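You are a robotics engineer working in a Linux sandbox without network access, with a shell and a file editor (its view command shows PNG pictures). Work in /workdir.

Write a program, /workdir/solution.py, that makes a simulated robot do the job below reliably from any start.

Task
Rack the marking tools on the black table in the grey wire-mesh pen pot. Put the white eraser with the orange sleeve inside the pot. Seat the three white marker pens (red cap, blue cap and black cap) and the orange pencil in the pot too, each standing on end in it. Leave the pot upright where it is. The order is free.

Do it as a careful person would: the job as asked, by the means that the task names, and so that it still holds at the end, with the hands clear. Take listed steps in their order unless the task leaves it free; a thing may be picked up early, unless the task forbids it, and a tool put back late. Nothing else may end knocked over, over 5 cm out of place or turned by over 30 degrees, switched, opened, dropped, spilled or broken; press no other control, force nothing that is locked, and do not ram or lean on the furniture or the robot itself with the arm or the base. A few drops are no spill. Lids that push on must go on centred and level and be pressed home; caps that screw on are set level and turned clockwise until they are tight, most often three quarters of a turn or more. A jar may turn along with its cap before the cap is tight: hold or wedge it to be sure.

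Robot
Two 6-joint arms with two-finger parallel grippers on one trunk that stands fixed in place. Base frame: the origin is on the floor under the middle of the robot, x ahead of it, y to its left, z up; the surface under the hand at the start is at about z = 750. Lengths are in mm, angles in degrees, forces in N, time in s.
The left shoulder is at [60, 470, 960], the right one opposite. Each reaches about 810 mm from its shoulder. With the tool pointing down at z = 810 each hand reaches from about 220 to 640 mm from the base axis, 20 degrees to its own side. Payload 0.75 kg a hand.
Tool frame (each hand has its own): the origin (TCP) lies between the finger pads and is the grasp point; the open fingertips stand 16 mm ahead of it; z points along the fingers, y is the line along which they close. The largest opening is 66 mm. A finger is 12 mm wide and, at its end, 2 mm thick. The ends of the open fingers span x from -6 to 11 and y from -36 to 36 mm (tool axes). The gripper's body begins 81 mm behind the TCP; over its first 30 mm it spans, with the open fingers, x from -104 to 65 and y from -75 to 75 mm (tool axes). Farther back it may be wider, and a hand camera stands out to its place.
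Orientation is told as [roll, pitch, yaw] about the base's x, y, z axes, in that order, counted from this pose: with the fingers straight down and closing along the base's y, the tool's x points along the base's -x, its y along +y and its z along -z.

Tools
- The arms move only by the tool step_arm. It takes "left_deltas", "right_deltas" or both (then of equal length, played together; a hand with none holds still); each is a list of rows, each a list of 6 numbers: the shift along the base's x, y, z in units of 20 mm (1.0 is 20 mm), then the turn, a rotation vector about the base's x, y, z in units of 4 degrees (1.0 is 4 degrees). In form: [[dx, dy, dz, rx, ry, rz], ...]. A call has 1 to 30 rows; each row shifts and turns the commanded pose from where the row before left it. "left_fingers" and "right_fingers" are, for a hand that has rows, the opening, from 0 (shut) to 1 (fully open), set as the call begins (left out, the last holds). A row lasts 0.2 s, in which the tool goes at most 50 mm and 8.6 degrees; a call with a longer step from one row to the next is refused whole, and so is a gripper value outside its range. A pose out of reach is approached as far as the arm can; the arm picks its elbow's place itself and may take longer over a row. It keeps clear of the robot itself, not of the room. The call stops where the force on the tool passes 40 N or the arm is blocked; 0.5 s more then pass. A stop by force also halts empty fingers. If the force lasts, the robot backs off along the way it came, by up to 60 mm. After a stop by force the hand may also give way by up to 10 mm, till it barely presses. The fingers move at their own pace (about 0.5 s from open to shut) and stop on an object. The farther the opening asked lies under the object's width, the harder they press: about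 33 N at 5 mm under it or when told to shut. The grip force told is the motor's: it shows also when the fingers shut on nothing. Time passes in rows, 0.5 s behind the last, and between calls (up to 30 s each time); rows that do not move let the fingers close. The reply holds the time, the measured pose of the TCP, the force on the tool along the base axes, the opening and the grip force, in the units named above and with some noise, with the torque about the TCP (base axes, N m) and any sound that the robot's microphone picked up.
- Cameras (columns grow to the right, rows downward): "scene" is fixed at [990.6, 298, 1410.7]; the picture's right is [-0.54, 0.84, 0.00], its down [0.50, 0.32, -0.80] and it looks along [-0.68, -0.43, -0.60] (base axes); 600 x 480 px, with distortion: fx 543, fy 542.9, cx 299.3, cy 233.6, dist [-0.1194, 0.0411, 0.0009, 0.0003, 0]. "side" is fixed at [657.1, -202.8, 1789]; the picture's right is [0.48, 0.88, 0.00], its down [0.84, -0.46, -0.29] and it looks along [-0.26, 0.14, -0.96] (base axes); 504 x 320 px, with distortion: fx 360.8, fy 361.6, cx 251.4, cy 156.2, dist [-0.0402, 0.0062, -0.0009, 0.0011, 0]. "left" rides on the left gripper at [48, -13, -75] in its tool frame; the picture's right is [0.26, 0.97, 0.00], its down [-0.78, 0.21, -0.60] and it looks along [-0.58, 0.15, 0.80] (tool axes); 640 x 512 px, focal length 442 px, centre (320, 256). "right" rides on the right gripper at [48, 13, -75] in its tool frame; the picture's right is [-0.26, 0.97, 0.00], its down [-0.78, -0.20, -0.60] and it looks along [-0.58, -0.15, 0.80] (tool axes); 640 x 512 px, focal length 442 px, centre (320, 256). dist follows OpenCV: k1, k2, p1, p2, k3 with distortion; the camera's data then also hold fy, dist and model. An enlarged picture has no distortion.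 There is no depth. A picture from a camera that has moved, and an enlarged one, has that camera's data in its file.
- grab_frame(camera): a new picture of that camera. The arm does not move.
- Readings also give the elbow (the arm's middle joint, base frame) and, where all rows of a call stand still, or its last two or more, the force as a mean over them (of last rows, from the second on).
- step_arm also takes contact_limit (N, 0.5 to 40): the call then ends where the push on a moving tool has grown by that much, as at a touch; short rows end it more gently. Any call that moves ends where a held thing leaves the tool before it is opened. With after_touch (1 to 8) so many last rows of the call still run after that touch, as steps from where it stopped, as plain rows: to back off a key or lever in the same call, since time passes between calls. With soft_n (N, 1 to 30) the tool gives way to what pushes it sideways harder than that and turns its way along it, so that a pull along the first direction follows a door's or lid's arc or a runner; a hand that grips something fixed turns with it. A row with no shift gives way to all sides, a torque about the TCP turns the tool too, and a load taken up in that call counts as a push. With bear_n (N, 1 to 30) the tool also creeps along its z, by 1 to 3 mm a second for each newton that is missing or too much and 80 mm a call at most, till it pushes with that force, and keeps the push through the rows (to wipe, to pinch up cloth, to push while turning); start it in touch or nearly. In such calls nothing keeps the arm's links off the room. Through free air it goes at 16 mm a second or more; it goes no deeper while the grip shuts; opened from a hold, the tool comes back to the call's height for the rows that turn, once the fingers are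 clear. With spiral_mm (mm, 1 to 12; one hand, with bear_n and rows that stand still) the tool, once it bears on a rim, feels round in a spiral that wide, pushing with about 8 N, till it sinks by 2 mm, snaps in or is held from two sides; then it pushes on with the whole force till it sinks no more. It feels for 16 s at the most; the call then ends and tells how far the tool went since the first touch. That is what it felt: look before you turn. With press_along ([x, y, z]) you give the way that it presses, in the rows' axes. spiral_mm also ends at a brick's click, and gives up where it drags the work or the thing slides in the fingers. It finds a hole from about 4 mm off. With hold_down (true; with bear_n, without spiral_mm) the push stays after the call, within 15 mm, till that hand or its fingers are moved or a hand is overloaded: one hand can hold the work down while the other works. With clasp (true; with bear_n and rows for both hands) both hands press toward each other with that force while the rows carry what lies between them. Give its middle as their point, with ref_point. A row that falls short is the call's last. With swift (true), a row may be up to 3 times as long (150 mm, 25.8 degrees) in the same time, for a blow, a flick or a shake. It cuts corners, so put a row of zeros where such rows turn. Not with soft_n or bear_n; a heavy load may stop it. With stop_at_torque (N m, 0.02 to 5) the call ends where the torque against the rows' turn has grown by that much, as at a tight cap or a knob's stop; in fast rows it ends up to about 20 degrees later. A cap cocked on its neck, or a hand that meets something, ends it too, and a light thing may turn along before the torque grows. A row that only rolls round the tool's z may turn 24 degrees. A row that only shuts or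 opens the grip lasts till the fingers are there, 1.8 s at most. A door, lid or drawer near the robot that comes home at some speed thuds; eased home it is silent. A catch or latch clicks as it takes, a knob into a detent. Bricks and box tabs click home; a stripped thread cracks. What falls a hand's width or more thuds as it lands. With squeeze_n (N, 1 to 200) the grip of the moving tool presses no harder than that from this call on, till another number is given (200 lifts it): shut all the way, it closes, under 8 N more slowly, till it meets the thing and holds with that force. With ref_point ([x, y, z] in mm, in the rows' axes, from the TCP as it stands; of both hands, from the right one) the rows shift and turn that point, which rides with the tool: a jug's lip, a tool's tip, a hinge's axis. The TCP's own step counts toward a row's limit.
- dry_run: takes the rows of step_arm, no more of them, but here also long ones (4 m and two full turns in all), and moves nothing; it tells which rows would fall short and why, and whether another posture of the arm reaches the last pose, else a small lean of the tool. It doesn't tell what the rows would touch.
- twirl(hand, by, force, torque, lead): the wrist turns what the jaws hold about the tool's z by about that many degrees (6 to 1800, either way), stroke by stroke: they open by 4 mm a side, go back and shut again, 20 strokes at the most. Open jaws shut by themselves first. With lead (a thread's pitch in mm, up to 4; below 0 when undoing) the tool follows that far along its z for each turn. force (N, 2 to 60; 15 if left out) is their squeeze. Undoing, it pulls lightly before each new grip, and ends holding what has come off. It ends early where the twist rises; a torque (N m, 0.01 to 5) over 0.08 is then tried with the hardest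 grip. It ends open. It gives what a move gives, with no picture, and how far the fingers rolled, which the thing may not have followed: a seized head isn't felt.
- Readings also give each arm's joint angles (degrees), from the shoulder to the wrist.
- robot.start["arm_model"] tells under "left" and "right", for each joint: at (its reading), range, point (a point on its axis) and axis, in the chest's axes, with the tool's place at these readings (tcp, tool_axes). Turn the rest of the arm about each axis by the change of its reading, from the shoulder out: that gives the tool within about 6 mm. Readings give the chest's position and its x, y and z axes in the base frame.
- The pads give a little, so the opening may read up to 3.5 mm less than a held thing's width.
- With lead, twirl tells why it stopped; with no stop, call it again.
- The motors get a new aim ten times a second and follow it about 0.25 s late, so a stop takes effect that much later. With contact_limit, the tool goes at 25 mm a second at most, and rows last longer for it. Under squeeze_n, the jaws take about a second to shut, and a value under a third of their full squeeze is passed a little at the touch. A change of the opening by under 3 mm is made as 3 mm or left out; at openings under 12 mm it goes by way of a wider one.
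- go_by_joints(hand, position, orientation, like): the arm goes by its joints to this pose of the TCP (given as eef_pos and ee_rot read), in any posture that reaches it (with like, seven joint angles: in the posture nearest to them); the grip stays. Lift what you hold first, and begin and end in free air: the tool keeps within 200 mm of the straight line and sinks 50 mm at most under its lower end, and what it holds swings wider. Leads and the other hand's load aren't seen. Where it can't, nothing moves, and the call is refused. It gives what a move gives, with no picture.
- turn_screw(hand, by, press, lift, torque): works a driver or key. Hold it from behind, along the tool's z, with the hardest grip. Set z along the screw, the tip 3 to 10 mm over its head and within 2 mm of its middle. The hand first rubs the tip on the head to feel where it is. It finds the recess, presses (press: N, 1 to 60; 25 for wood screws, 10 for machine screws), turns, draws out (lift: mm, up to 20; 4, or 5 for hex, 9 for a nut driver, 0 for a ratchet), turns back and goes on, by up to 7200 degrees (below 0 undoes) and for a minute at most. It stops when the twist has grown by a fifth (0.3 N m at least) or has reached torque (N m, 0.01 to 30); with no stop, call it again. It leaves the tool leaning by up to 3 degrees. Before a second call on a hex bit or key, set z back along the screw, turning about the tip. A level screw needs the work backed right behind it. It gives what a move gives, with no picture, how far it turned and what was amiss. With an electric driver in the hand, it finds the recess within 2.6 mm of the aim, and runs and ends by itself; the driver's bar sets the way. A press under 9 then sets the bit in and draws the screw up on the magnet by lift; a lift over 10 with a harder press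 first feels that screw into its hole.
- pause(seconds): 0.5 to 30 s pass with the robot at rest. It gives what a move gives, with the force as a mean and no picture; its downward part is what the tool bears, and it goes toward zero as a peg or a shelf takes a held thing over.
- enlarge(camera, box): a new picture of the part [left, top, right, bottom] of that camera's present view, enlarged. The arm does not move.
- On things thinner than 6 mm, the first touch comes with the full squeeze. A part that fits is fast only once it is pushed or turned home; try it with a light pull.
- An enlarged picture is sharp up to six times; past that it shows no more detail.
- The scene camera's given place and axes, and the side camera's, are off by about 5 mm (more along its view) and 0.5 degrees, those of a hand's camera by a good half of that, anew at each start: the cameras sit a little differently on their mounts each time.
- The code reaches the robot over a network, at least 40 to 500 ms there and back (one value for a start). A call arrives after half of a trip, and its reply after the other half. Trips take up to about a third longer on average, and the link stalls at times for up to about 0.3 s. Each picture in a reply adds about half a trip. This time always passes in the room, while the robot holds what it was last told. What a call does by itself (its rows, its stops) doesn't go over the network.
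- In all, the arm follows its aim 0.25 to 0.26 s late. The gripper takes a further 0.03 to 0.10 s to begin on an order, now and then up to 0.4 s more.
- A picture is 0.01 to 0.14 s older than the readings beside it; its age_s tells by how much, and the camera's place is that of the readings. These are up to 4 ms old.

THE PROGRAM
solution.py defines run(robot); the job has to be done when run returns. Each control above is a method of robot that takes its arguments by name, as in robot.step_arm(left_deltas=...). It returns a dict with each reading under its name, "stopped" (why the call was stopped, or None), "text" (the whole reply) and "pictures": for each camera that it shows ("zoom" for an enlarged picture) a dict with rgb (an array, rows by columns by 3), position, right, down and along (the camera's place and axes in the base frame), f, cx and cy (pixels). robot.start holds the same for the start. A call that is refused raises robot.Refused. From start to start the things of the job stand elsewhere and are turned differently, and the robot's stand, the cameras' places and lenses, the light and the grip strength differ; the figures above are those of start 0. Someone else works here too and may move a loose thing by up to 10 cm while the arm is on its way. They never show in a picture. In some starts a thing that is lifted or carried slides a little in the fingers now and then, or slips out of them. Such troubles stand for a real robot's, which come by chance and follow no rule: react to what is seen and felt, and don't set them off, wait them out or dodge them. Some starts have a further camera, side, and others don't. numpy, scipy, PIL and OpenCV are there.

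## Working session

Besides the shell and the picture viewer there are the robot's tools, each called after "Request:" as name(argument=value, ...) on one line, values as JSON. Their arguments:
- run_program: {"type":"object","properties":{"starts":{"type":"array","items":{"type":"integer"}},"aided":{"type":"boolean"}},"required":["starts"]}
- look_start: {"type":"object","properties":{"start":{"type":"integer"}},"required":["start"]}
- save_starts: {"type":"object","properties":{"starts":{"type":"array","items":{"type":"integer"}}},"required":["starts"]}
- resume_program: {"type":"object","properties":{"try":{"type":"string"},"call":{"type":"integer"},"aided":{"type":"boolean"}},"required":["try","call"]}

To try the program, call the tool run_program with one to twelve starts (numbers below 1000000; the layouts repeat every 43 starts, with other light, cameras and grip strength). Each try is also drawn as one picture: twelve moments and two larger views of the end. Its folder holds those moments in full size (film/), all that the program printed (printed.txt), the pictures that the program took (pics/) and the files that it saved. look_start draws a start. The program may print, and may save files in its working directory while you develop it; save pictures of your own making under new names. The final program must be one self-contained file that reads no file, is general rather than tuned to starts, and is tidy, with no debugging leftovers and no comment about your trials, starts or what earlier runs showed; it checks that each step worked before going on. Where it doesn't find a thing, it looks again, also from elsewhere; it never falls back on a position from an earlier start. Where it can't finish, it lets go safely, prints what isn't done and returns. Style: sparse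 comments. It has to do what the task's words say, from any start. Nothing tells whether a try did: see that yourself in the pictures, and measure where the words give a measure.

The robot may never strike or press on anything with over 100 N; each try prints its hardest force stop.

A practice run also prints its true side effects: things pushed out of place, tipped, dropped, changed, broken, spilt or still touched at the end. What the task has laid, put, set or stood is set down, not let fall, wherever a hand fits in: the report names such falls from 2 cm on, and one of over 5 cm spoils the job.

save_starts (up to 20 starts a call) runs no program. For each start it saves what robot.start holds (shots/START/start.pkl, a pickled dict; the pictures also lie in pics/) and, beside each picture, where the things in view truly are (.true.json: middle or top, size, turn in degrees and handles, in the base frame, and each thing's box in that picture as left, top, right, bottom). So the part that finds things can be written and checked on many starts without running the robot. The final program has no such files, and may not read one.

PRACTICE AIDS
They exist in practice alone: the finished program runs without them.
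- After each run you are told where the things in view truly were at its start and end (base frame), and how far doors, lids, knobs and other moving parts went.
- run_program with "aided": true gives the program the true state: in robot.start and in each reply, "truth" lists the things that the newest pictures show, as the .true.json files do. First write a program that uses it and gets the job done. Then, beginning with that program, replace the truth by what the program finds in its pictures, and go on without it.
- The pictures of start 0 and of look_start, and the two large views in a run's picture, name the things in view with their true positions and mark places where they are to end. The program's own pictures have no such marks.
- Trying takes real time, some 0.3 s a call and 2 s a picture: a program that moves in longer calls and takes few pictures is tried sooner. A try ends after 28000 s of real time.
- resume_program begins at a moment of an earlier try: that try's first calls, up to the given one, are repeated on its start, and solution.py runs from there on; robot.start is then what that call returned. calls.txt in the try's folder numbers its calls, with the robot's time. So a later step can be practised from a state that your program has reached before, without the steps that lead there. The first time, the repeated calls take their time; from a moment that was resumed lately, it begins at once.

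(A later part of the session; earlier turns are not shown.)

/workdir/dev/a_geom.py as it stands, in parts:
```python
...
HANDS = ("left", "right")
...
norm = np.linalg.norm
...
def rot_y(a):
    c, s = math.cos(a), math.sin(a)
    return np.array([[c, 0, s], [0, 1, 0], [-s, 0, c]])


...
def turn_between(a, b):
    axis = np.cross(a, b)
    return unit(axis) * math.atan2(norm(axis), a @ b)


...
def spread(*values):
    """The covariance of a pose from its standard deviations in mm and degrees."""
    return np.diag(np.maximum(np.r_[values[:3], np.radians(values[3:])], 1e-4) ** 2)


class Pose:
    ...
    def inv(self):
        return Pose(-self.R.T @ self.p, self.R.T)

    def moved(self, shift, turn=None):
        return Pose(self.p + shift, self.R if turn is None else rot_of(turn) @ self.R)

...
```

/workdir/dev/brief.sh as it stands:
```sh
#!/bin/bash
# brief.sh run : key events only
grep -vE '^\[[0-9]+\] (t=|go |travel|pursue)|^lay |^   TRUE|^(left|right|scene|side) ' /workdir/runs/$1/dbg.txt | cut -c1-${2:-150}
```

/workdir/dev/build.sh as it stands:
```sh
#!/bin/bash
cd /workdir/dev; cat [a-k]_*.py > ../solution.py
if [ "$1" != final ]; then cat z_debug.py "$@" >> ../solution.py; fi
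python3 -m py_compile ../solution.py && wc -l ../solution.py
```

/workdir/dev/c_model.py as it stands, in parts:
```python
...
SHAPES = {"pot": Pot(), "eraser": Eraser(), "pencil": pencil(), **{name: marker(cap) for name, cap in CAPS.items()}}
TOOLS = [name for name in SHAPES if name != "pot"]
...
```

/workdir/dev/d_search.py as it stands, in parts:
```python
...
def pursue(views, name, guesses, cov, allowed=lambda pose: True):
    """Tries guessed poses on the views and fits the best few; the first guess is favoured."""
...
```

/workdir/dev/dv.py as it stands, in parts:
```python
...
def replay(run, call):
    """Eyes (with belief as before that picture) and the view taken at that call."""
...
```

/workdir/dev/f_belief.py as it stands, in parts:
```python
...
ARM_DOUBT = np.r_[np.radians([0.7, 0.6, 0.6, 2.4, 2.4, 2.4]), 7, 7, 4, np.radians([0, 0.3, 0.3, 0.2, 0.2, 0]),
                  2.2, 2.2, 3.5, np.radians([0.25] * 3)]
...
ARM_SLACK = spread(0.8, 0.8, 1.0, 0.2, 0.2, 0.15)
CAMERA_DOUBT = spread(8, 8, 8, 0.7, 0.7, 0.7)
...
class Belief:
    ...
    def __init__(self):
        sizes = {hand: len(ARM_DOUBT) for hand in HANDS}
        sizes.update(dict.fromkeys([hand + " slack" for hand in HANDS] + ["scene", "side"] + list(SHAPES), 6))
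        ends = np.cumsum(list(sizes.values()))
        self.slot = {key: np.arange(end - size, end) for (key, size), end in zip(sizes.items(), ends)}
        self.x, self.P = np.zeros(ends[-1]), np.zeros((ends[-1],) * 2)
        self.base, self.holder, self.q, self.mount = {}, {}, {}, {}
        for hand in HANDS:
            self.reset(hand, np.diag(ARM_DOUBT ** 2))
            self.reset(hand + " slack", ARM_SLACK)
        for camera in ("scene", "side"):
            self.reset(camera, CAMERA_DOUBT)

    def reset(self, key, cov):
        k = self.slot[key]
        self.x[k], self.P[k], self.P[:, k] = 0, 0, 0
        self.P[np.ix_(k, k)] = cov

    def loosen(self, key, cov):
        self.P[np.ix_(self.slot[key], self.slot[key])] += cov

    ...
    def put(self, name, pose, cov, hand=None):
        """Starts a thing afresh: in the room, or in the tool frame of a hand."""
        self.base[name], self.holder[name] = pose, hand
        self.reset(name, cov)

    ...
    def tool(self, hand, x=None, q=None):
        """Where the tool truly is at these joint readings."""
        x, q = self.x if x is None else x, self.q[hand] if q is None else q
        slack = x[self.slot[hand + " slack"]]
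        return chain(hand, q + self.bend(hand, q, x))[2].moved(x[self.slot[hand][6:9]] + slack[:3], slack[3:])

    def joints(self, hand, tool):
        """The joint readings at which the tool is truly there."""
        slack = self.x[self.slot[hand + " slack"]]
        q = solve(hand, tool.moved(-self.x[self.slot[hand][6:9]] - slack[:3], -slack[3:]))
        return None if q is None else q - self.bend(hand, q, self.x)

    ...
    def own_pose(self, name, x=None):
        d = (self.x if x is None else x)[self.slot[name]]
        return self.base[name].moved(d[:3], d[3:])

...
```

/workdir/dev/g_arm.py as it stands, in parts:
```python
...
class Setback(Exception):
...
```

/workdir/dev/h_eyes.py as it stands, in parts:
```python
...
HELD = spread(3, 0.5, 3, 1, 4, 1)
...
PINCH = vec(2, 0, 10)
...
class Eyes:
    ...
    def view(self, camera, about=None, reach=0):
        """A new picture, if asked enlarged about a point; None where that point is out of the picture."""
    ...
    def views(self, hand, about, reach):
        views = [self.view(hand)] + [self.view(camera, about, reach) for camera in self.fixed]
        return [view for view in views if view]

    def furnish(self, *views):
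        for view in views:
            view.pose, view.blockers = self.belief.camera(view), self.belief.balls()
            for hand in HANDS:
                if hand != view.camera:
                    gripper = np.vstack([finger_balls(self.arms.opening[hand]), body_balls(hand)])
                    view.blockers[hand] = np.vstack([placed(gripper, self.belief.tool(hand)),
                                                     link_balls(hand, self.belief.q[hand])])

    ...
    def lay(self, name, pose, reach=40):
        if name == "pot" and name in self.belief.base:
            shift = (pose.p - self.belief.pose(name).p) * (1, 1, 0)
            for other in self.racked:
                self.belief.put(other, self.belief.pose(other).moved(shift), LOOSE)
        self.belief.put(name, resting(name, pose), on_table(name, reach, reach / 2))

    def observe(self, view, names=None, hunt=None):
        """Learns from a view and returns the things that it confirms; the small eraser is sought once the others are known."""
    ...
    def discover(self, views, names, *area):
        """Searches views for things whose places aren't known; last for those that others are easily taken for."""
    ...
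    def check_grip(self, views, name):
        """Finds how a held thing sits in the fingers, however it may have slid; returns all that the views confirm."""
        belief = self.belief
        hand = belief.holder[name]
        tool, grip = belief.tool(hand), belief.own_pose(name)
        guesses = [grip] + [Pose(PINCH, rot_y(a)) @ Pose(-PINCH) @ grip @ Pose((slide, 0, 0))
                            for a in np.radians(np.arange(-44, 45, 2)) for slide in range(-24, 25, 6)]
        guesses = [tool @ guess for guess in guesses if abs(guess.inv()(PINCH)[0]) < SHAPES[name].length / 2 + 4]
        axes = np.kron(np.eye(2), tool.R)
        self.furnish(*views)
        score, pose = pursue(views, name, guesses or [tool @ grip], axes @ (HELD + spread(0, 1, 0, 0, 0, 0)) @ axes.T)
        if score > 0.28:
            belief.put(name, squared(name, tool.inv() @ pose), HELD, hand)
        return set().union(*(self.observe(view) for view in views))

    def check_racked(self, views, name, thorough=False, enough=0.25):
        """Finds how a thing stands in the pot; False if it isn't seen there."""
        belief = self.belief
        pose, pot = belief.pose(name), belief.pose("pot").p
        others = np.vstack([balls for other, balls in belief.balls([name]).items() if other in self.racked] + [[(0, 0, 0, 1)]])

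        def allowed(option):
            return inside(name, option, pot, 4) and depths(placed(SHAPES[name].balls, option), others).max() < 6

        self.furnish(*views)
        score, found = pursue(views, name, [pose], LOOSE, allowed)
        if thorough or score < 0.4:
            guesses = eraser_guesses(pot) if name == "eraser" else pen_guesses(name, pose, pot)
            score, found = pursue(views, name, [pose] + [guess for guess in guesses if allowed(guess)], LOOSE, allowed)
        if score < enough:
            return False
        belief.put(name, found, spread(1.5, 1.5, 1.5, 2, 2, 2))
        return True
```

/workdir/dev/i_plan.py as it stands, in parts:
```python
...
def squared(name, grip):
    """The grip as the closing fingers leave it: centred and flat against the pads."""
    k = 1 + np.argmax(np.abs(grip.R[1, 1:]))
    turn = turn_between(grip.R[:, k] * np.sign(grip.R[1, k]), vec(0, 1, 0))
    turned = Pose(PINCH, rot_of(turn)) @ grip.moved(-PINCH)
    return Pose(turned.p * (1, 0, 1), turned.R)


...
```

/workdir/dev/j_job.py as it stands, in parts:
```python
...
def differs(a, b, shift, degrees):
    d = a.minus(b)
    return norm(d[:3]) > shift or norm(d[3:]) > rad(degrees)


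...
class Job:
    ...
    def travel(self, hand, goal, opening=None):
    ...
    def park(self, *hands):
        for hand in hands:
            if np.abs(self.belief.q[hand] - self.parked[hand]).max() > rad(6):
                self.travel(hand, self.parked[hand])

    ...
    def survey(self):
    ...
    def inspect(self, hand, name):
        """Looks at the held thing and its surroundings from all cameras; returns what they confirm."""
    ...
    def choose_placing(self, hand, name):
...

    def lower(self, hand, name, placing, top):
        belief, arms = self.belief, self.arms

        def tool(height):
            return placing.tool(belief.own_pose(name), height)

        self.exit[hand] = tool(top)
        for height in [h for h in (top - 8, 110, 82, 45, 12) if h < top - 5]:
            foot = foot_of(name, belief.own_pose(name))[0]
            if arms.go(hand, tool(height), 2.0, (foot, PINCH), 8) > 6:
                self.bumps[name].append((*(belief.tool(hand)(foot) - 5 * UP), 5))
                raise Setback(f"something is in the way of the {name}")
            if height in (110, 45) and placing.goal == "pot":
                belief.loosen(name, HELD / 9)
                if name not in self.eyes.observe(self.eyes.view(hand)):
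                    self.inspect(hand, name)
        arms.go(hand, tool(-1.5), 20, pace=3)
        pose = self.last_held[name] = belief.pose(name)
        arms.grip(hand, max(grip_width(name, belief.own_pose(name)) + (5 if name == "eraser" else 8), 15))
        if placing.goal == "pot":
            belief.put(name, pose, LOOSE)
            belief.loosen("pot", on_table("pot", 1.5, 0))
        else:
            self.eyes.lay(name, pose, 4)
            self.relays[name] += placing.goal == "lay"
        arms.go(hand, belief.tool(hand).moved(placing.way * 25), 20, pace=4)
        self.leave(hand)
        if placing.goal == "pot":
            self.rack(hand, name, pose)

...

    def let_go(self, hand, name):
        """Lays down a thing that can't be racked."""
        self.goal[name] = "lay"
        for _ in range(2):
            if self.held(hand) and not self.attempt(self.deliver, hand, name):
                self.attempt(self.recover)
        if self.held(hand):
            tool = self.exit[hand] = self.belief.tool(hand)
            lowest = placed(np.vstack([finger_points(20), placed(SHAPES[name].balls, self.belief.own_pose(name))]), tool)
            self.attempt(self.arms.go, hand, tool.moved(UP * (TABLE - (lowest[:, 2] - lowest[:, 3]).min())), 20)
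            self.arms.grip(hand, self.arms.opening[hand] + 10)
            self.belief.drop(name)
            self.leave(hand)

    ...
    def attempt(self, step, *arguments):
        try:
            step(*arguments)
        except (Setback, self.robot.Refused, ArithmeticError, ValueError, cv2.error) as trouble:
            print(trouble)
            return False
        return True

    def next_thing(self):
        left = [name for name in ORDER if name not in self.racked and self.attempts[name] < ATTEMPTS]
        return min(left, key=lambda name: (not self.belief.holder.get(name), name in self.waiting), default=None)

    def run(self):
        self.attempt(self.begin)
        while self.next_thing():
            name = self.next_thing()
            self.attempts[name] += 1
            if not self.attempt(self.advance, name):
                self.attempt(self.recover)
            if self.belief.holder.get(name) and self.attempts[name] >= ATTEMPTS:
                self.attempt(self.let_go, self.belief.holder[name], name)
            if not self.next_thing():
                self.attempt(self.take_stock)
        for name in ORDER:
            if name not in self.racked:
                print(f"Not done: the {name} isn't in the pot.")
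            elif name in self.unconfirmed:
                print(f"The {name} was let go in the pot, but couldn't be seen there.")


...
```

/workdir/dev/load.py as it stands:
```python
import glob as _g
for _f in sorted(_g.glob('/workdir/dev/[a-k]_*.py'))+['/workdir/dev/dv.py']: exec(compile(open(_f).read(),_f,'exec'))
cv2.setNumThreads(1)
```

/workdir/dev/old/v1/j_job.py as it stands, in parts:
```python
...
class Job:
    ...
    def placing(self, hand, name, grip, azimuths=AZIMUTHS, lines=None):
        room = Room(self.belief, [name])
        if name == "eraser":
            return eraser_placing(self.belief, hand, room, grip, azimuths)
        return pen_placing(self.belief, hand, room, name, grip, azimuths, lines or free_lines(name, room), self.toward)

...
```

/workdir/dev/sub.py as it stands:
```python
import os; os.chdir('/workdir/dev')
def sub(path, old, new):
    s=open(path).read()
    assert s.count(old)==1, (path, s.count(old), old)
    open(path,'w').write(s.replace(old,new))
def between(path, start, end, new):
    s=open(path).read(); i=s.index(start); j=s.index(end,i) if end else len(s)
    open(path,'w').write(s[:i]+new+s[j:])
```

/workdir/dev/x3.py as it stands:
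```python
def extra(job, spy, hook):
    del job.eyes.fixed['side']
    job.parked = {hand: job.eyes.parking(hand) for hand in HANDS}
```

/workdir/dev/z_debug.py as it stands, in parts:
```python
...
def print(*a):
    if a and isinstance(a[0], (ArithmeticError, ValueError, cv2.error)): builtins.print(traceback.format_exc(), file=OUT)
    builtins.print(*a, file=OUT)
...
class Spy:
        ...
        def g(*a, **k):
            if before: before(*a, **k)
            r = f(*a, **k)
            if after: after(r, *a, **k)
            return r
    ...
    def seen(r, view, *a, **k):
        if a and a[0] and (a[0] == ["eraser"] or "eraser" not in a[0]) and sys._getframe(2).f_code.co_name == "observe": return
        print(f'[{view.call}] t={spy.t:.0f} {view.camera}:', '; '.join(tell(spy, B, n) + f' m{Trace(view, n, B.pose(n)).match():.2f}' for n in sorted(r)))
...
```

```bash
cd /workdir/dev && python3 - <<'EOF'
from sub import *
between('h_eyes.py','        guesses = [grip] + [Pose(PINCH','    def check_racked','''        self.furnish(*views)

        def allowed(option):
            end_on = norm(option.inv()(views[0].pose.p)[1:]) < SHAPES[name].radius + 3 and name != "eraser"
            return not end_on and abs(option.inv()(tool(PINCH))[0]) < SHAPES[name].length / 2 + 4

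        guesses = [tool @ Pose(PINCH, rot_y(a)) @ Pose(-PINCH) @ grip @ Pose((slide, 0, 0))
                   for a in np.radians(np.arange(-44, 45, 2)) for slide in range(-24, 25, 6)]
        axes = np.kron(np.eye(2), tool.R)
        cov = axes @ (HELD + spread(0, 1, 0, 0, 0, 0)) @ axes.T
        score, pose = pursue(views, name, [tool @ grip, *filter(allowed, guesses)], cov, allowed)
        if score > 0.28:
            belief.put(name, squared(name, tool.inv() @ pose), HELD, hand)
        return set().union(*(self.observe(view) for view in views))

    def see_pot(self, views):
        """Whether the views show the pot, where it was or else nearby."""
        return any([self.observe(view, ["pot"]) for view in views]) or any(self.observe(view, ["pot"], "pot") for view in views)

''')
sub('f_belief.py','''        for hand in HANDS:
            self.reset(hand, np.diag(ARM_DOUBT ** 2))
            self.reset(hand + " slack", ARM_SLACK)
        for camera in ("scene", "side"):
            self.reset(camera, CAMERA_DOUBT)
''','''        self.forget_arms()
        for camera in ("scene", "side"):
            self.reset(camera, CAMERA_DOUBT)

    def forget_arms(self):
        for hand in HANDS:
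            self.reset(hand, np.diag(ARM_DOUBT ** 2))
            self.reset(hand + " slack", ARM_SLACK)
''')
sub('j_job.py','''                belief.loosen(name, HELD / 9)
                if name not in self.eyes.observe(self.eyes.view(hand)):
                    self.inspect(hand, name)
''','''                self.watch(hand, name, placing)
''')
sub('j_job.py','''    def lower(self, hand, name, placing, top):
''','''    def watch(self, hand, name, placing):
        """Checks on the way down that the thing and the pot have kept their places."""
        belief = self.belief
        grip, pot = belief.own_pose(name), belief.pose("pot").p
        belief.loosen(name, HELD / 9)
        if name not in self.eyes.observe(self.eyes.view(hand)):
            self.inspect(hand, name)
        shift = (belief.pose("pot").p - pot) * (1, 1, 0)
        if norm(shift) > 6 or differs(belief.own_pose(name), grip, 8, 8):
            raise Setback(f"the {name} or the pot has shifted")
        placing.pose = placing.pose.moved(shift)

    def lower(self, hand, name, placing, top):
''')
sub('j_job.py','''                for view in views:
                    eyes.observe(view, ["pot"])
                seen |= {other for other in self.racked if other not in seen and eyes.check_racked(views, other, other == name)}
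''','''                for other in self.racked if eyes.see_pot(views) else ():
                    if other not in seen and eyes.check_racked(views, other, other == name):
                        seen.add(other)
''')
sub('j_job.py','''    def let_go(self, hand, name):
''','''    def start_afresh(self):
        """Forgets how the arms truly stand and where exactly the things lie."""
        belief = self.belief
        self.park(*HANDS)
        belief.forget_arms()
        self.calibrated.clear()
        for name in TOOLS:
            if name in belief.base and name not in self.racked:
                self.eyes.lay(name, belief.pose(name))
        self.eyes.see_pot(self.survey())

    def let_go(self, hand, name):
''')
sub('j_job.py','''        while self.next_thing():
            name = self.next_thing()
            self.attempts[name] += 1
            if not self.attempt(self.advance, name):
                self.attempt(self.recover)
''','''        setbacks = 0
        while self.next_thing():
            name = self.next_thing()
            self.attempts[name] += 1
            setbacks = 0 if self.attempt(self.advance, name) else setbacks + 1
            if setbacks:
                self.attempt(self.recover)
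            if setbacks % 3 == 2 and "pot" in self.belief.base and not any(self.belief.holder.values()):
                self.attempt(self.start_afresh)
''')
EOF
grep -n "def between\|def sub" -A8 sub.py | head -30; sed -n '/def check_grip/,/def check_racked/p' h_eyes.py
```

```text
2:def sub(path, old, new):
3-    s=open(path).read()
4-    assert s.count(old)==1, (path, s.count(old), old)
5-    open(path,'w').write(s.replace(old,new))
6:def between(path, start, end, new):
7-    s=open(path).read(); i=s.index(start); j=s.index(end,i) if end else len(s)
8-    open(path,'w').write(s[:i]+new+s[j:])
    def check_grip(self, views, name):
        """Finds how a held thing sits in the fingers, however it may have slid; returns all that the views confirm."""
        belief = self.belief
        hand = belief.holder[name]
        tool, grip = belief.tool(hand), belief.own_pose(name)
        self.furnish(*views)

        def allowed(option):
            end_on = norm(option.inv()(views[0].pose.p)[1:]) < SHAPES[name].radius + 3 and name != "eraser"
            return not end_on and abs(option.inv()(tool(PINCH))[0]) < SHAPES[name].length / 2 + 4

        guesses = [tool @ Pose(PINCH, rot_y(a)) @ Pose(-PINCH) @ grip @ Pose((slide, 0, 0))
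                   for a in np.radians(np.arange(-44, 45, 2)) for slide in range(-24, 25, 6)]
        axes = np.kron(np.eye(2), tool.R)
        cov = axes @ (HELD + spread(0, 1, 0, 0, 0, 0)) @ axes.T
        score, pose = pursue(views, name, [tool @ grip, *filter(allowed, guesses)], cov, allowed)
        if score > 0.28:
            belief.put(name, squared(name, tool.inv() @ pose), HELD, hand)
        return set().union(*(self.observe(view) for view in views))

    def see_pot(self, views):
        """Whether the views show the pot, where it was or else nearby."""
        return any([self.observe(view, ["pot"]) for view in views]) or any(self.observe(view, ["pot"], "pot") for view in views)

    def check_racked(self, views, name, thorough=False, enough=0.25):
```

```bash
cd /workdir/dev && python3 - <<'EOF'
from sub import *
sub('j_job.py','if setbacks % 3 == 2 and "pot"','if setbacks and setbacks % 3 == 0 and "pot"')
EOF
cat > t48.py <<'EOF'
exec(open('load.py').read())
run=sys.argv[1]; name=sys.argv[2]
P0=pursue
def pursue(views,n,g,cov,allowed=lambda p:True):
    s,p=P0(views,n,g,cov,allowed); print('   score %.2f'%s,'away %.1f'%norm(p.inv()(views[0].pose.p)[1:]),'turn %.0f'%math.degrees(norm(turn_between(p.R[:,0],g[0].R[:,0]))),'shift',p.p-g[0].p,len(g)); return s,p
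for c in map(int,sys.argv[3:]):
    E,v=replay(run,c); _,w=replay(run,c+1)
    print(c); print('  ',E.check_grip([v,w],name))
EOF
python3 t48.py 018_start50 "blue marker" 171 177 187 209 219 225 235 245 259 262 277
```

```text
171
   score 0.54 away 44.5 turn 1 shift [0.2 0.2 0.6] 321
   {'blue marker'}
177
   score 0.55 away 45.1 turn 0 shift [-0.6  0.4  1.7] 281
   {'blue marker'}
187
   score 0.55 away 45.2 turn 0 shift [-0.6  0.4  1.8] 281
   {'blue marker'}
209
   score 0.55 away 45.0 turn 0 shift [-0.6  0.8  0.8] 337
   {'blue marker'}
219
   score 0.54 away 45.3 turn 0 shift [-0.6  0.3  1.5] 295
   {'pot', 'blue marker'}
225
   score 0.54 away 45.5 turn 0 shift [-0.6  0.3  1.6] 295
   {'blue marker'}
235
   score 0.55 away 45.5 turn 0 shift [-0.5  0.3  1.7] 288
   {'blue marker'}
245
   score 0.57 away 45.5 turn 0 shift [-0.5  0.3  1.5] 295
   {'blue marker'}
259
   score 0.56 away 45.4 turn 0 shift [-0.5  0.3  1.4] 295
   {'blue marker'}
262
   score 0.50 away 45.0 turn 34 shift [-35.8   1.2   8. ] 281
   {'pot', 'blue marker'}
277
   score 0.62 away 75.2 turn 27 shift [-26.6  -0.2   7.8] 281
   {'blue marker'}
```

```bash
cd /workdir/dev && python3 - <<'EOF'
from sub import *
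between('j_job.py','        self.inspect(hand, name)\n        for _ in range(4):','    def watch','''        self.inspect(hand, name)
        vouched = False
        for _ in range(4):
            placing, grip, pot = self.choose_placing(hand, name), belief.own_pose(name), belief.pose("pot").p
            top = 60 if placing.goal != "pot" else 120 if name == "eraser" else 150
            contents = {other: belief.pose(other) for other in self.racked}
            self.travel(hand, belief.joints(hand, placing.tool(grip, top)))
            if "pot" not in self.inspect(hand, name) and placing.goal == "pot" and not vouched:
                self.hunt_pot()
                vouched = True
                continue
            shift = (belief.pose("pot").p - pot) * (1, 1, 0)
            stirred = any(differs(belief.pose(other), pose.moved(shift), 5, 8) for other, pose in contents.items())
            if norm(shift) < 6 and not stirred and not differs(belief.own_pose(name), grip, 6, 7):
                placing.pose = placing.pose.moved(shift * (placing.goal == "pot"))
                return self.lower(hand, name, placing, top)
        raise Setback(f"the {name} or the pot doesn't keep still")

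    def hunt_pot(self):
        """Looks for the pot with the arms out of the way."""
        self.park(*HANDS)
        views = [self.eyes.view(camera) for camera in self.eyes.fixed]
        if not self.eyes.see_pot(views):
            self.eyes.discover(views, ["pot"])
            raise Setback("the pot isn't where it was")

''')
EOF
grep -c "wasn't to be seen" ../runs/01[3-8]_*/dbg.txt | grep -v ':0'; ./build.sh x3.py; cat x1.py x2.py
```

```text
../runs/018_start50/dbg.txt:1
../runs/018_start860018/dbg.txt:1
2266 ../solution.py
def extra(job, spy, hook):
    B = job.belief
    def contents():
        pot = B.pose('pot').p; tp = np.array(true_of(spy, 'pot', B.pose('pot'))['centre'], float)
        for t in spy.truth:
            if norm((t['centre'] - tp)[:2]) < 60: print('   TRUE', t, 'rel', t['centre'] - tp)
        for name in job.racked:
            P = B.pose(name); t = true_of(spy, name, P)
            if t is None: continue
            c = np.array(t['centre'], float) + (pot - tp) * (1, 1, 0)
            a = bearing(rad(t['yaw'])); tilt = rad(t['tilt'])
            opts = [a * s1 * math.cos(tilt) + UP * math.sin(tilt) for s1 in (1, -1)]
            L = SHAPES[name].length / 2
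            u = min(opts, key=lambda u: norm((c - u * L - pot)[:2]))
            B.put(name, Pose(c, rot_of(turn_between(vec(1, 0, 0), u))) if name != 'eraser' else Pose(c, rot_z(heading(u)) @ rot_y(-tilt)), spread(2, 2, 2, 3, 3, 3))
    job.contents = contents
    hook(job, 'placing', lambda r, hand, name, grip, az=None, lines=None: r.tool is not None and lines is None and B.holder[name] and print('placing', round(r.cost, 1), 'az', math.degrees(r.azimuth), 'way', r.way * 100, 'foot', r.tool(foot_of(name, grip)[0]) - B.pose('pot').p, getattr(r, 'gap', None), getattr(r, 'drop', None)))
def extra(job, spy, hook):
    A, B = job.arms, job.belief
    S1 = np.radians([0, 1.05, 0.38, 0.43, 0.13, 0]); P1 = np.radians([0.14, 0.36, 0.37, 0.14, 0.17, 0.15]); PL = np.radians([0, 0.59, 0, 0, 0, 0])
    old = A.follow
    def make(gain, keep):
        bias = {h: np.zeros(6) for h in HANDS}
        def follow(hand, path, opening=None):
            q0 = q = B.q[hand]; aim = solve(hand, A.command[hand])
            lead = np.zeros(6) if aim is None else aim - q + S1 * loads(q) - bias[hand]
            tools = []
            for goal in path:
                step, q = goal - q, goal
                play = P1 + PL * np.abs(loads(q))
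                inside = np.clip(lead, -play, play)
                excess = (lead - inside) * math.exp(-norm(step) / rad(25)) * ((lead - inside) * step > -1e-7) * (keep if not tools else 1)
                lead = np.clip(inside + 15 * step, -play, play) + excess
                tools.append(chain(hand, q - S1 * loads(q) + bias[hand] + lead)[2])
            r = A.send(hand, tools, opening)
            if not r:
                moved = B.q[hand] - q0
                err = q + lead - B.q[hand] - np.sign(moved) * play
                bias[hand] += gain * np.clip(err, -rad(.8), rad(.8)) * (moved * np.sign(step) > rad(.15))
            return r
        return follow
    variants = {'old': old, 'g.25 keep': make(.25, 1), 'g.25 none': make(.25, 0), 'g.45 none': make(.45, 0), 'g.35 half': make(.35, .5)}
    def runit():
        for h in HANDS: A.jump(h, PARKED[h])
        hand = 'left'; res = {}
        for name, f in variants.items():
            A.follow = f
            for r, a, tilt, az in ((350, -30, 40, 20), (480, -40, 45, -70), (560, -35, 20, -35), (600, -45, 25, -30), (640, -40, 50, -20)):
                top = Pose(vec(*(SHOULDER[hand] + r * bearing(rad(a)))[:2], 1030), pointing(rad(az), rad(tilt)))
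                q = B.joints(hand, top)
                if awkwardness(q) == math.inf: top = top.moved(-30 * UP); q = B.joints(hand, top)
                A.swing(hand, q, 0)
                for k, dz in enumerate((-20, -55, -90)):
                    goal = top.moved(vec(3 * k, -2 * k, dz)); misses = []
                    for it in range(4):
                        A.line(hand, goal, 8 / (1 + it)); misses.append(norm(B.tool(hand)(vec(0, 0, 40)) - goal(vec(0, 0, 40))))
                    res.setdefault(name, []).append(misses)
            m = np.array(res[name])
            builtins.print(name, 'rms', np.sqrt((m ** 2).mean(0)).round(2).tolist(), 'far', np.sqrt((m[6:] ** 2).mean(0)).round(2).tolist(), 'best', m.min(1).mean().round(2), m.min(1).max().round(2))
    job.run = runit
```

Request:
run_program(starts=[50,860018,91,95,98,102,130,147,149,140], aided=true)

```text
start 50: the program ran to its end; ended at 798 s after 357 calls; force stops 0; side effects: none; picture: runs/019_start50/film.png
truly, at the start (base frame, mm): eraser middle [383.0, 111.0, 756.0], turned -161.0 degrees; pen pot middle [532.0, 161.0, 799.0], turned 104.0 degrees; marker pen middle [414.0, 331.0, 759.0], turned -91.0 degrees; marker pen middle [281.0, 327.0, 759.0], turned -84.0 degrees; marker pen middle [403.0, -124.0, 759.0], turned -112.0 degrees; orange pencil middle [373.0, 196.0, 753.0], turned -143.0 degrees; white tailor's chalk middle [250.0, -39.0, 753.0], turned -90.0 degrees
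truly, at the end (base frame, mm): eraser middle [535.0, 161.0, 785.0], turned -80.0 degrees; pen pot middle [532.0, 161.0, 799.0], turned 104.0 degrees; marker pen middle [543.0, 140.0, 821.0], turned -95.0 degrees; marker pen middle [549.0, 176.0, 822.0], turned -81.0 degrees; marker pen middle [513.0, 147.0, 821.0], turned 4.0 degrees; orange pencil middle [542.0, 186.0, 816.0], turned -155.0 degrees; narrow cloth offcut middle [615.0, -379.0, 751.0], its own corners [[544.0, -325.0, 751.0], [599.0, -428.0, 752.0], [682.0, -399.0, 750.0], [684.0, -345.0, 762.0]], 100% lying open
cpu 87 calls 357 pictures 104 attempts {'eraser': 3, 'pencil': 2, 'red

start 860018: the program ran to its end; ended at 540 s after 283 calls; force stops 0; side effects: none; picture: runs/019_start860018/film.png
truly, at the start (base frame, mm): eraser middle [493.0, -52.0, 756.0], turned 73.0 degrees; pen pot middle [580.0, 186.0, 799.0], turned 9.0 degrees; marker pen middle [501.0, 277.0, 759.0], turned 175.0 degrees; marker pen middle [278.0, 375.0, 759.0], turned 104.0 degrees; marker pen middle [332.0, 67.0, 759.0], turned 16.0 degrees; orange pencil middle [340.0, 150.0, 753.0], turned 17.0 degrees; white tailor's chalk middle [300.0, -1.0, 753.0], turned -90.0 degrees
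truly, at the end (base frame, mm): eraser middle [604.0, 177.0, 785.0], turned -162.0 degrees; pen pot middle [584.0, 184.0, 799.0], turned 7.0 degrees; marker pen middle [584.0, 159.0, 821.0], turned -71.0 degrees; marker pen middle [601.0, 202.0, 821.0], turned -96.0 degrees; marker pen middle [562.0, 188.0, 821.0], turned -71.0 degrees; orange pencil middle [578.0, 211.0, 817.0], turned -98.0 degrees
cpu 100 calls 283 pictures 101 attempts {'eraser': 2, 'pencil': 1, 're

start 91: the program ran to its end; ended at 558 s after 270 calls; force stops 0; side effects: none; picture: runs/019_start91/film.png
truly, at the start (base frame, mm): eraser middle [385.0, -333.0, 756.0], turned 95.0 degrees; pen pot middle [450.0, -180.0, 799.0], turned -90.0 degrees; marker pen middle [601.0, 50.0, 759.0], turned 59.0 degrees; marker pen middle [422.0, 70.0, 759.0], turned 166.0 degrees; marker pen middle [270.0, -428.0, 759.0], turned -90.0 degrees; orange pencil middle [325.0, -83.0, 753.0], turned 94.0 degrees; white tailor's chalk middle [300.0, -380.0, 753.0], turned -90.0 degrees
truly, at the end (base frame, mm): eraser middle [453.0, -173.0, 785.0], turned 128.0 degrees; pen pot middle [450.0, -180.0, 799.0], turned -90.0 degrees; marker pen middle [473.0, -180.0, 821.0], turned -52.0 degrees; marker pen middle [440.0, -160.0, 821.0], turned -42.0 degrees; marker pen middle [448.0, -199.0, 821.0], turned -2.0 degrees; orange pencil middle [422.0, -181.0, 818.0], turned 165.0 degrees; white tailor's chalk middle [300.0, -380.0, 753.0], turned -90.0 degrees
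the black marker isn't where it was | cpu 72 calls 270 pictures 82 attempts {'eraser': 2, 'pencil': 1, 'red

start 95: the program ran to its end; ended at 523 s after 310 calls; force stops 0; side effects: none; picture: runs/019_start95/film.png
truly, at the start (base frame, mm): eraser middle [578.0, 165.0, 756.0], turned 173.0 degrees; pen pot middle [499.0, 266.0, 799.0], turned -106.0 degrees; marker pen middle [602.0, 403.0, 759.0], turned 166.0 degrees; marker pen middle [390.0, 366.0, 759.0], turned -99.0 degrees; marker pen middle [365.0, -73.0, 759.0], turned 105.0 degrees; orange pencil middle [268.0, 62.0, 753.0], turned 41.0 degrees; white tailor's chalk middle [300.0, -12.0, 753.0], turned -90.0 degrees
truly, at the end (base frame, mm): eraser middle [494.0, 255.0, 785.0], turned -67.0 degrees; pen pot middle [499.0, 266.0, 799.0], turned -106.0 degrees; marker pen middle [519.0, 257.0, 821.0], turned -100.0 degrees; marker pen middle [517.0, 281.0, 821.0], turned -110.0 degrees; marker pen middle [478.0, 276.0, 821.0], turned -69.0 degrees; orange pencil middle [497.0, 293.0, 818.0], turned 91.0 degrees
cpu 86 calls 310 pictures 98 attempts {'eraser': 3, 'pencil': 1, 'red

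start 98: the program ran to its end; ended at 745 s after 360 calls; force stops 0; side effects: none; picture: runs/019_start98/film.png
truly, at the start (base frame, mm): eraser middle [546.0, 49.0, 756.0], turned 2.0 degrees; pen pot middle [398.0, 105.0, 799.0], turned -177.0 degrees; marker pen middle [564.0, 326.0, 759.0], turned 149.0 degrees; marker pen middle [337.0, 368.0, 759.0], turned -119.0 degrees; marker pen middle [438.0, -59.0, 759.0], turned -172.0 degrees; orange pencil middle [272.0, 147.0, 753.0], turned -11.0 degrees; white tailor's chalk middle [250.0, 20.0, 753.0], turned -90.0 degrees; small card sheet middle [657.0, -155.0, 750.0], its own corners [[525.0, -30.0, 750.0], [584.0, -321.0, 750.0], [790.0, -279.0, 751.0], [730.0, 12.0, 750.0]], 100% lying open
truly, at the end (base frame, mm): eraser middle [403.0, 103.0, 785.0], turned -146.0 degrees; pen pot middle [398.0, 105.0, 799.0], turned -177.0 degrees; marker pen middle [418.0, 119.0, 821.0], turned -131.0 degrees; marker pen middle [395.0, 81.0, 821.0], turned -18.0 degrees; marker pen middle [381.0, 114.0, 821.0], turned 35.0 degrees; orange pencil middle [377.0, 91.0, 816.0], turned 32.0 degrees
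cpu 95 calls 360 pictures 110 attempts {'eraser': 4, 'pencil': 2, 'red

start 102: the program ran to its end; ended at 633 s after 274 calls; force stops 0; side effects: none; picture: runs/019_start102/film.png
truly, at the start (base frame, mm): eraser middle [367.0, -205.0, 756.0], turned 175.0 degrees; pen pot middle [450.0, -61.0, 799.0], turned -90.0 degrees; marker pen middle [563.0, 156.0, 759.0], turned -137.0 degrees; marker pen middle [395.0, 78.0, 759.0], turned -133.0 degrees; marker pen middle [457.0, -268.0, 759.0], turned -166.0 degrees; orange pencil middle [301.0, -63.0, 753.0], turned 88.0 degrees; white tailor's chalk middle [300.0, -261.0, 753.0], turned -90.0 degrees
truly, at the end (base frame, mm): eraser middle [456.0, -57.0, 785.0], turned 125.0 degrees; pen pot middle [450.0, -62.0, 799.0], turned -90.0 degrees; marker pen middle [473.0, -67.0, 821.0], turned -75.0 degrees; marker pen middle [445.0, -40.0, 821.0], turned -80.0 degrees; marker pen middle [444.0, -86.0, 821.0], turned -11.0 degrees; orange pencil middle [424.0, -63.0, 817.0], turned -9.0 degrees; white tailor's chalk middle [300.0, -261.0, 753.0], turned -90.0 degrees
the red marker isn't where it was | cpu 73 calls 274 pictures 86 attempts {'eraser': 2, 'pencil': 1, 'red

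start 130: the program ran to its end; ended at 726 s after 316 calls; force stops 0; side effects: none; picture: runs/019_start130/film.png
truly, at the start (base frame, mm): eraser middle [555.0, -109.0, 756.0], turned 82.0 degrees; pen pot middle [450.0, 112.0, 799.0], turned -90.0 degrees; marker pen middle [561.0, 199.0, 759.0], turned 13.0 degrees; marker pen middle [395.0, 285.0, 759.0], turned 52.0 degrees; marker pen middle [356.0, -208.0, 759.0], turned 1.0 degrees; orange pencil middle [255.0, -13.0, 753.0], turned 71.0 degrees; white tailor's chalk middle [300.0, -88.0, 753.0], turned -90.0 degrees; narrow cloth offcut middle [665.0, -229.0, 751.0], its own corners [[594.0, -175.0, 751.0], [649.0, -278.0, 752.0], [732.0, -249.0, 750.0], [734.0, -195.0, 762.0]], 100% lying open
truly, at the end (base frame, mm): eraser middle [451.0, 88.0, 785.0], turned 125.0 degrees; pen pot middle [451.0, 111.0, 799.0], turned -90.0 degrees; marker pen middle [474.0, 100.0, 821.0], turned -114.0 degrees; marker pen middle [471.0, 124.0, 821.0], turned -101.0 degrees; marker pen middle [433.0, 102.0, 821.0], turned 29.0 degrees; orange pencil middle [453.0, 137.0, 817.0], turned 90.0 degrees
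[35] TEXT ['stopped in row 6 (right hand): the held thing left the too | the right arm stopped: stopped in row 6 (right hand): the held thing l | cpu 121 calls 316 pictures 96 attempts {'eraser': 3, 'pencil': 1, 'red

start 147: the program ran to its end; ended at 547 s after 256 calls; force stops 0; side effects: none; picture: runs/019_start147/film.png
truly, at the start (base frame, mm): eraser middle [493.0, -52.0, 756.0], turned 73.0 degrees; pen pot middle [580.0, 186.0, 799.0], turned 9.0 degrees; marker pen middle [501.0, 277.0, 759.0], turned 175.0 degrees; marker pen middle [278.0, 375.0, 759.0], turned 104.0 degrees; marker pen middle [332.0, 67.0, 759.0], turned 16.0 degrees; orange pencil middle [340.0, 150.0, 753.0], turned 17.0 degrees; white tailor's chalk middle [300.0, -1.0, 753.0], turned -90.0 degrees
truly, at the end (base frame, mm): eraser middle [596.0, 187.0, 785.0], turned -161.0 degrees; pen pot middle [580.0, 186.0, 799.0], turned 9.0 degrees; marker pen middle [592.0, 167.0, 821.0], turned -70.0 degrees; marker pen middle [587.0, 207.0, 821.0], turned -95.0 degrees; marker pen middle [563.0, 170.0, 821.0], turned 4.0 degrees; orange pencil middle [565.0, 205.0, 816.0], turned -63.0 degrees
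cpu 71 calls 256 pictures 80 attempts {'eraser': 2, 'pencil': 1, 'red

start 149: the program ran to its end; ended at 659 s after 341 calls; force stops 0; side effects: none; picture: runs/019_start149/film.png
truly, at the start (base frame, mm): eraser middle [529.0, -32.0, 756.0], turned -76.0 degrees; pen pot middle [581.0, 128.0, 799.0], turned -154.0 degrees; marker pen middle [712.0, 240.0, 759.0], turned 177.0 degrees; marker pen middle [443.0, 317.0, 759.0], turned -129.0 degrees; marker pen middle [588.0, -51.0, 759.0], turned -103.0 degrees; orange pencil middle [381.0, 46.0, 753.0], turned 20.0 degrees; white tailor's chalk middle [386.0, -100.0, 753.0], turned -90.0 degrees
truly, at the end (base frame, mm): eraser middle [596.0, 118.0, 785.0], turned -107.0 degrees; pen pot middle [580.0, 127.0, 799.0], turned -154.0 degrees; marker pen middle [599.0, 142.0, 821.0], turned -71.0 degrees; marker pen middle [581.0, 107.0, 821.0], turned -6.0 degrees; marker pen middle [563.0, 136.0, 821.0], turned -84.0 degrees; orange pencil middle [581.0, 154.0, 817.0], turned -101.0 degrees
cpu 76 calls 341 pictures 98 attempts {'eraser': 3, 'pencil': 1, 'red

start 140: the program ran to its end; ended at 555 s after 253 calls; force stops 0; side effects: none; picture: runs/019_start140/film.png
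truly, at the start (base frame, mm): eraser middle [400.0, -343.0, 756.0], turned -52.0 degrees; pen pot middle [400.0, -121.0, 799.0], turned -90.0 degrees; marker pen middle [489.0, 81.0, 759.0], turned -16.0 degrees; marker pen middle [313.0, -57.0, 759.0], turned 79.0 degrees; marker pen middle [466.0, -363.0, 759.0], turned 88.0 degrees; orange pencil middle [221.0, -54.0, 753.0], turned 141.0 degrees; white tailor's chalk middle [250.0, -321.0, 753.0], turned -90.0 degrees; narrow cloth offcut middle [615.0, -329.0, 751.0], its own corners [[544.0, -275.0, 751.0], [599.0, -378.0, 752.0], [682.0, -349.0, 750.0], [684.0, -295.0, 762.0]], 100% lying open
truly, at the end (base frame, mm): eraser middle [394.0, -117.0, 785.0], turned 127.0 degrees; pen pot middle [397.0, -122.0, 799.0], turned -91.0 degrees; marker pen middle [418.0, -111.0, 821.0], turned -90.0 degrees; marker pen middle [415.0, -136.0, 821.0], turned -86.0 degrees; marker pen middle [394.0, -144.0, 821.0], turned -9.0 degrees; orange pencil middle [373.0, -123.0, 816.0], turned -12.0 degrees; white tailor's chalk middle [250.0, -321.0, 753.0], turned -90.0 degrees; narrow cloth offcut middle [615.0, -329.0, 751.0], its own corners [[544.0, -275.0, 751.0], [599.0, -378.0, 752.0], [682.0, -349.0, 750.0], [684.0, -295.0, 762.0]], 100% lying open
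cpu 69 calls 253 pictures 76 attempts {'eraser': 2, 'pencil': 1, 'red
```

```bash
cd /workdir/dev && ./brief.sh 019_start130 130 | head -40; echo; grep -E 'TRUE pen pot|^lower|^=====|RECOVER' ../runs/019_start860018/dbg.txt | cut -c1-130; grep -E 'TRUE pen pot|^lower|^=====|RECOVER' ../runs/019_start140/dbg.txt | cut -c1-130
```

```text
[1] jump left
[2] jump right
[3] discover pot[ 7.7 -6.5 -0. ]; era[ 8.9 -9.3  0. ]; pen[10.  -4.3  0.6]; red[ 8.1 -8.6  0. ]; blu[ 8.  -7.1  0. ]; bla[ 8.9 -7.
===== eraser
plan right cost 4.0 stand slant 48 tool [ 560. -141.  767.] az 82 cpu 26
plan right cost 3.8 stand slant 48 tool [ 549. -136.  767.] az 82 cpu 40
[33] touch 1.1 Fz 10.1
[34] grip 0 -> 20.9 tool [ 550.7 -135.6  768.1] lowest 750.9
[35] STOP stopped in row 6 (right hand): the held thing left the tool; the commanded pose is now the measured one
[35] TEXT ['stopped in row 6 (right hand): the held thing left the tool; the commanded pose is now the measured one']
the right arm stopped: stopped in row 6 (right hand): the held thing left the tool; the commanded pose is now the measured one
!!!!! RECOVER 35
===== eraser
[40] jump right
[41] discover era[-2.   0.3  0. ]
plan right cost 3.8 stand slant 48 tool [ 551. -136.  767.] az 82 cpu 53
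[56] touch 0.9 Fz 8.1
[57] grip 0 -> 20.9 tool [ 552.1 -134.5  768.3] lowest 751.1
lower stand cost 3.8 foot [450. -60. 750.] top [450. -60. 812.] az 15
[70] grip 27 -> 26.8 tool [438.9 -64.1 808.9] lowest 795.1
===== eraser
plan left cost 3.4 pot slant -31 tool [450. -55. 818.] az -75 cpu 64
[98] grip 0 -> 10.6 tool [449.3 -55.1 817.7] lowest 799.8
lower pot cost 2.1 foot [ -0.  -22.5   6.5] top [ -0.  -22.5  68.5] az -91
[117] grip 18 -> 17.6 tool [447.6  92.2 833.6] lowest 815.8
===== red marker
plan left cost 2.6 lay slant -102 tool [562. 197. 767.] az 12 cpu 72
[135] touch 1.2 Fz 9.8
[136] grip 0 -> 15.6 tool [563.3 195.8 769. ] lowest 751.6
lower lay cost 0.1 foot [569.6 277.5 759. ] top [570.4 142.5 759. ] az -90
[148] grip 26 -> 25.5 tool [571.  205.9 769.5] lowest 752.1
===== red marker
plan left cost 0.0 pot slant 50 tool [571. 269. 767.] az -90 cpu 74
[163] touch 2.8 Fz 9.7
[164] grip 0 -> 15.6 tool [572.9 269.9 770.3] lowest 752.9
lower pot cost 0.0 foot [ 20.  -10.    0.8] top [ 20.  -10.  135.8] az -105
[183] grip 27 -> 27.5 tool [471.7 109.2 880.4] lowest 867.7
===== blue marker
plan left cost 0.0 pot slant 50 tool [429. 328. 767.] az -128 cpu 81
[202] touch 2.9 Fz 8.9

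===== eraser
lower stand cost 2.3 foot [450. -30. 750.] top [450. -30. 812.] az 15
===== eraser
lower pot cost 1.2 foot [19.9 -6.9  3.3] top [19.9 -6.9 65.3] az -17
   TRUE pen pot [584.0, 184.0, 799.0] yaw 7.0 tilt 0 [750.0, 848.0]
===== red marker
lower pot cost 0.0 foot [  2.5 -22.5   0.2] top [  2.5 -22.5 135.2] az -74
   TRUE pen pot [584.0, 184.0, 799.0] yaw 7.0 tilt 0 [750.0, 848.0]
===== blue marker
lower pot cost 0.0 foot [15.  17.5  0.3] top [ 15.   17.5 135.3] az -90
   TRUE pen pot [584.0, 184.0, 799.0] yaw 7.0 tilt 0 [750.0, 848.0]
===== black marker
lower pot cost 0.0 foot [-20.    5.    0.5] top [-20.    5.  135.5] az -75
   TRUE pen pot [584.0, 184.0, 799.0] yaw 7.0 tilt 0 [750.0, 848.0]
===== pencil
lower pot cost 0.0 foot [-5.  15.   0.6] top [ -5.   32.8 127.3] az -76
   TRUE pen pot [584.0, 184.0, 799.0] yaw 7.0 tilt 0 [750.0, 848.0]
===== eraser
lower stand cost 1.2 foot [ 390. -360.  750.] top [ 390. -360.  812.] az -165
===== eraser
lower pot cost 1.2 foot [0.  7.5 0.2] top [-0.   7.5 62.2] az 90
   TRUE pen pot [398.0, -122.0, 799.0] yaw -91.0 tilt 0 [750.0, 848.0]
===== red marker
lower pot cost 0.0 foot [20.  12.5  0.5] top [ 20.   12.5 135.5] az -89
   TRUE pen pot [398.0, -122.0, 799.0] yaw -91.0 tilt 0 [750.0, 848.0]
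===== blue marker
lower pot cost 0.0 foot [ 20.  -12.5   0.8] top [ 20.  -12.5 135.8] az -90
   TRUE pen pot [398.0, -122.0, 799.0] yaw -91.0 tilt 0 [750.0, 848.0]
===== black marker
lower pot cost 0.0 foot [ -5.  -22.5   0.7] top [ -5.  -22.5 135.7] az -1
   TRUE pen pot [398.0, -122.0, 799.0] yaw -91.0 tilt 0 [750.0, 848.0]
===== pencil
lower pot cost 0.0 foot [-15.   -7.5   0.7] top [-32.8  -7.5 127.4] az -41
   TRUE pen pot [397.0, -122.0, 799.0] yaw -91.0 tilt 0 [750.0, 848.0]
```

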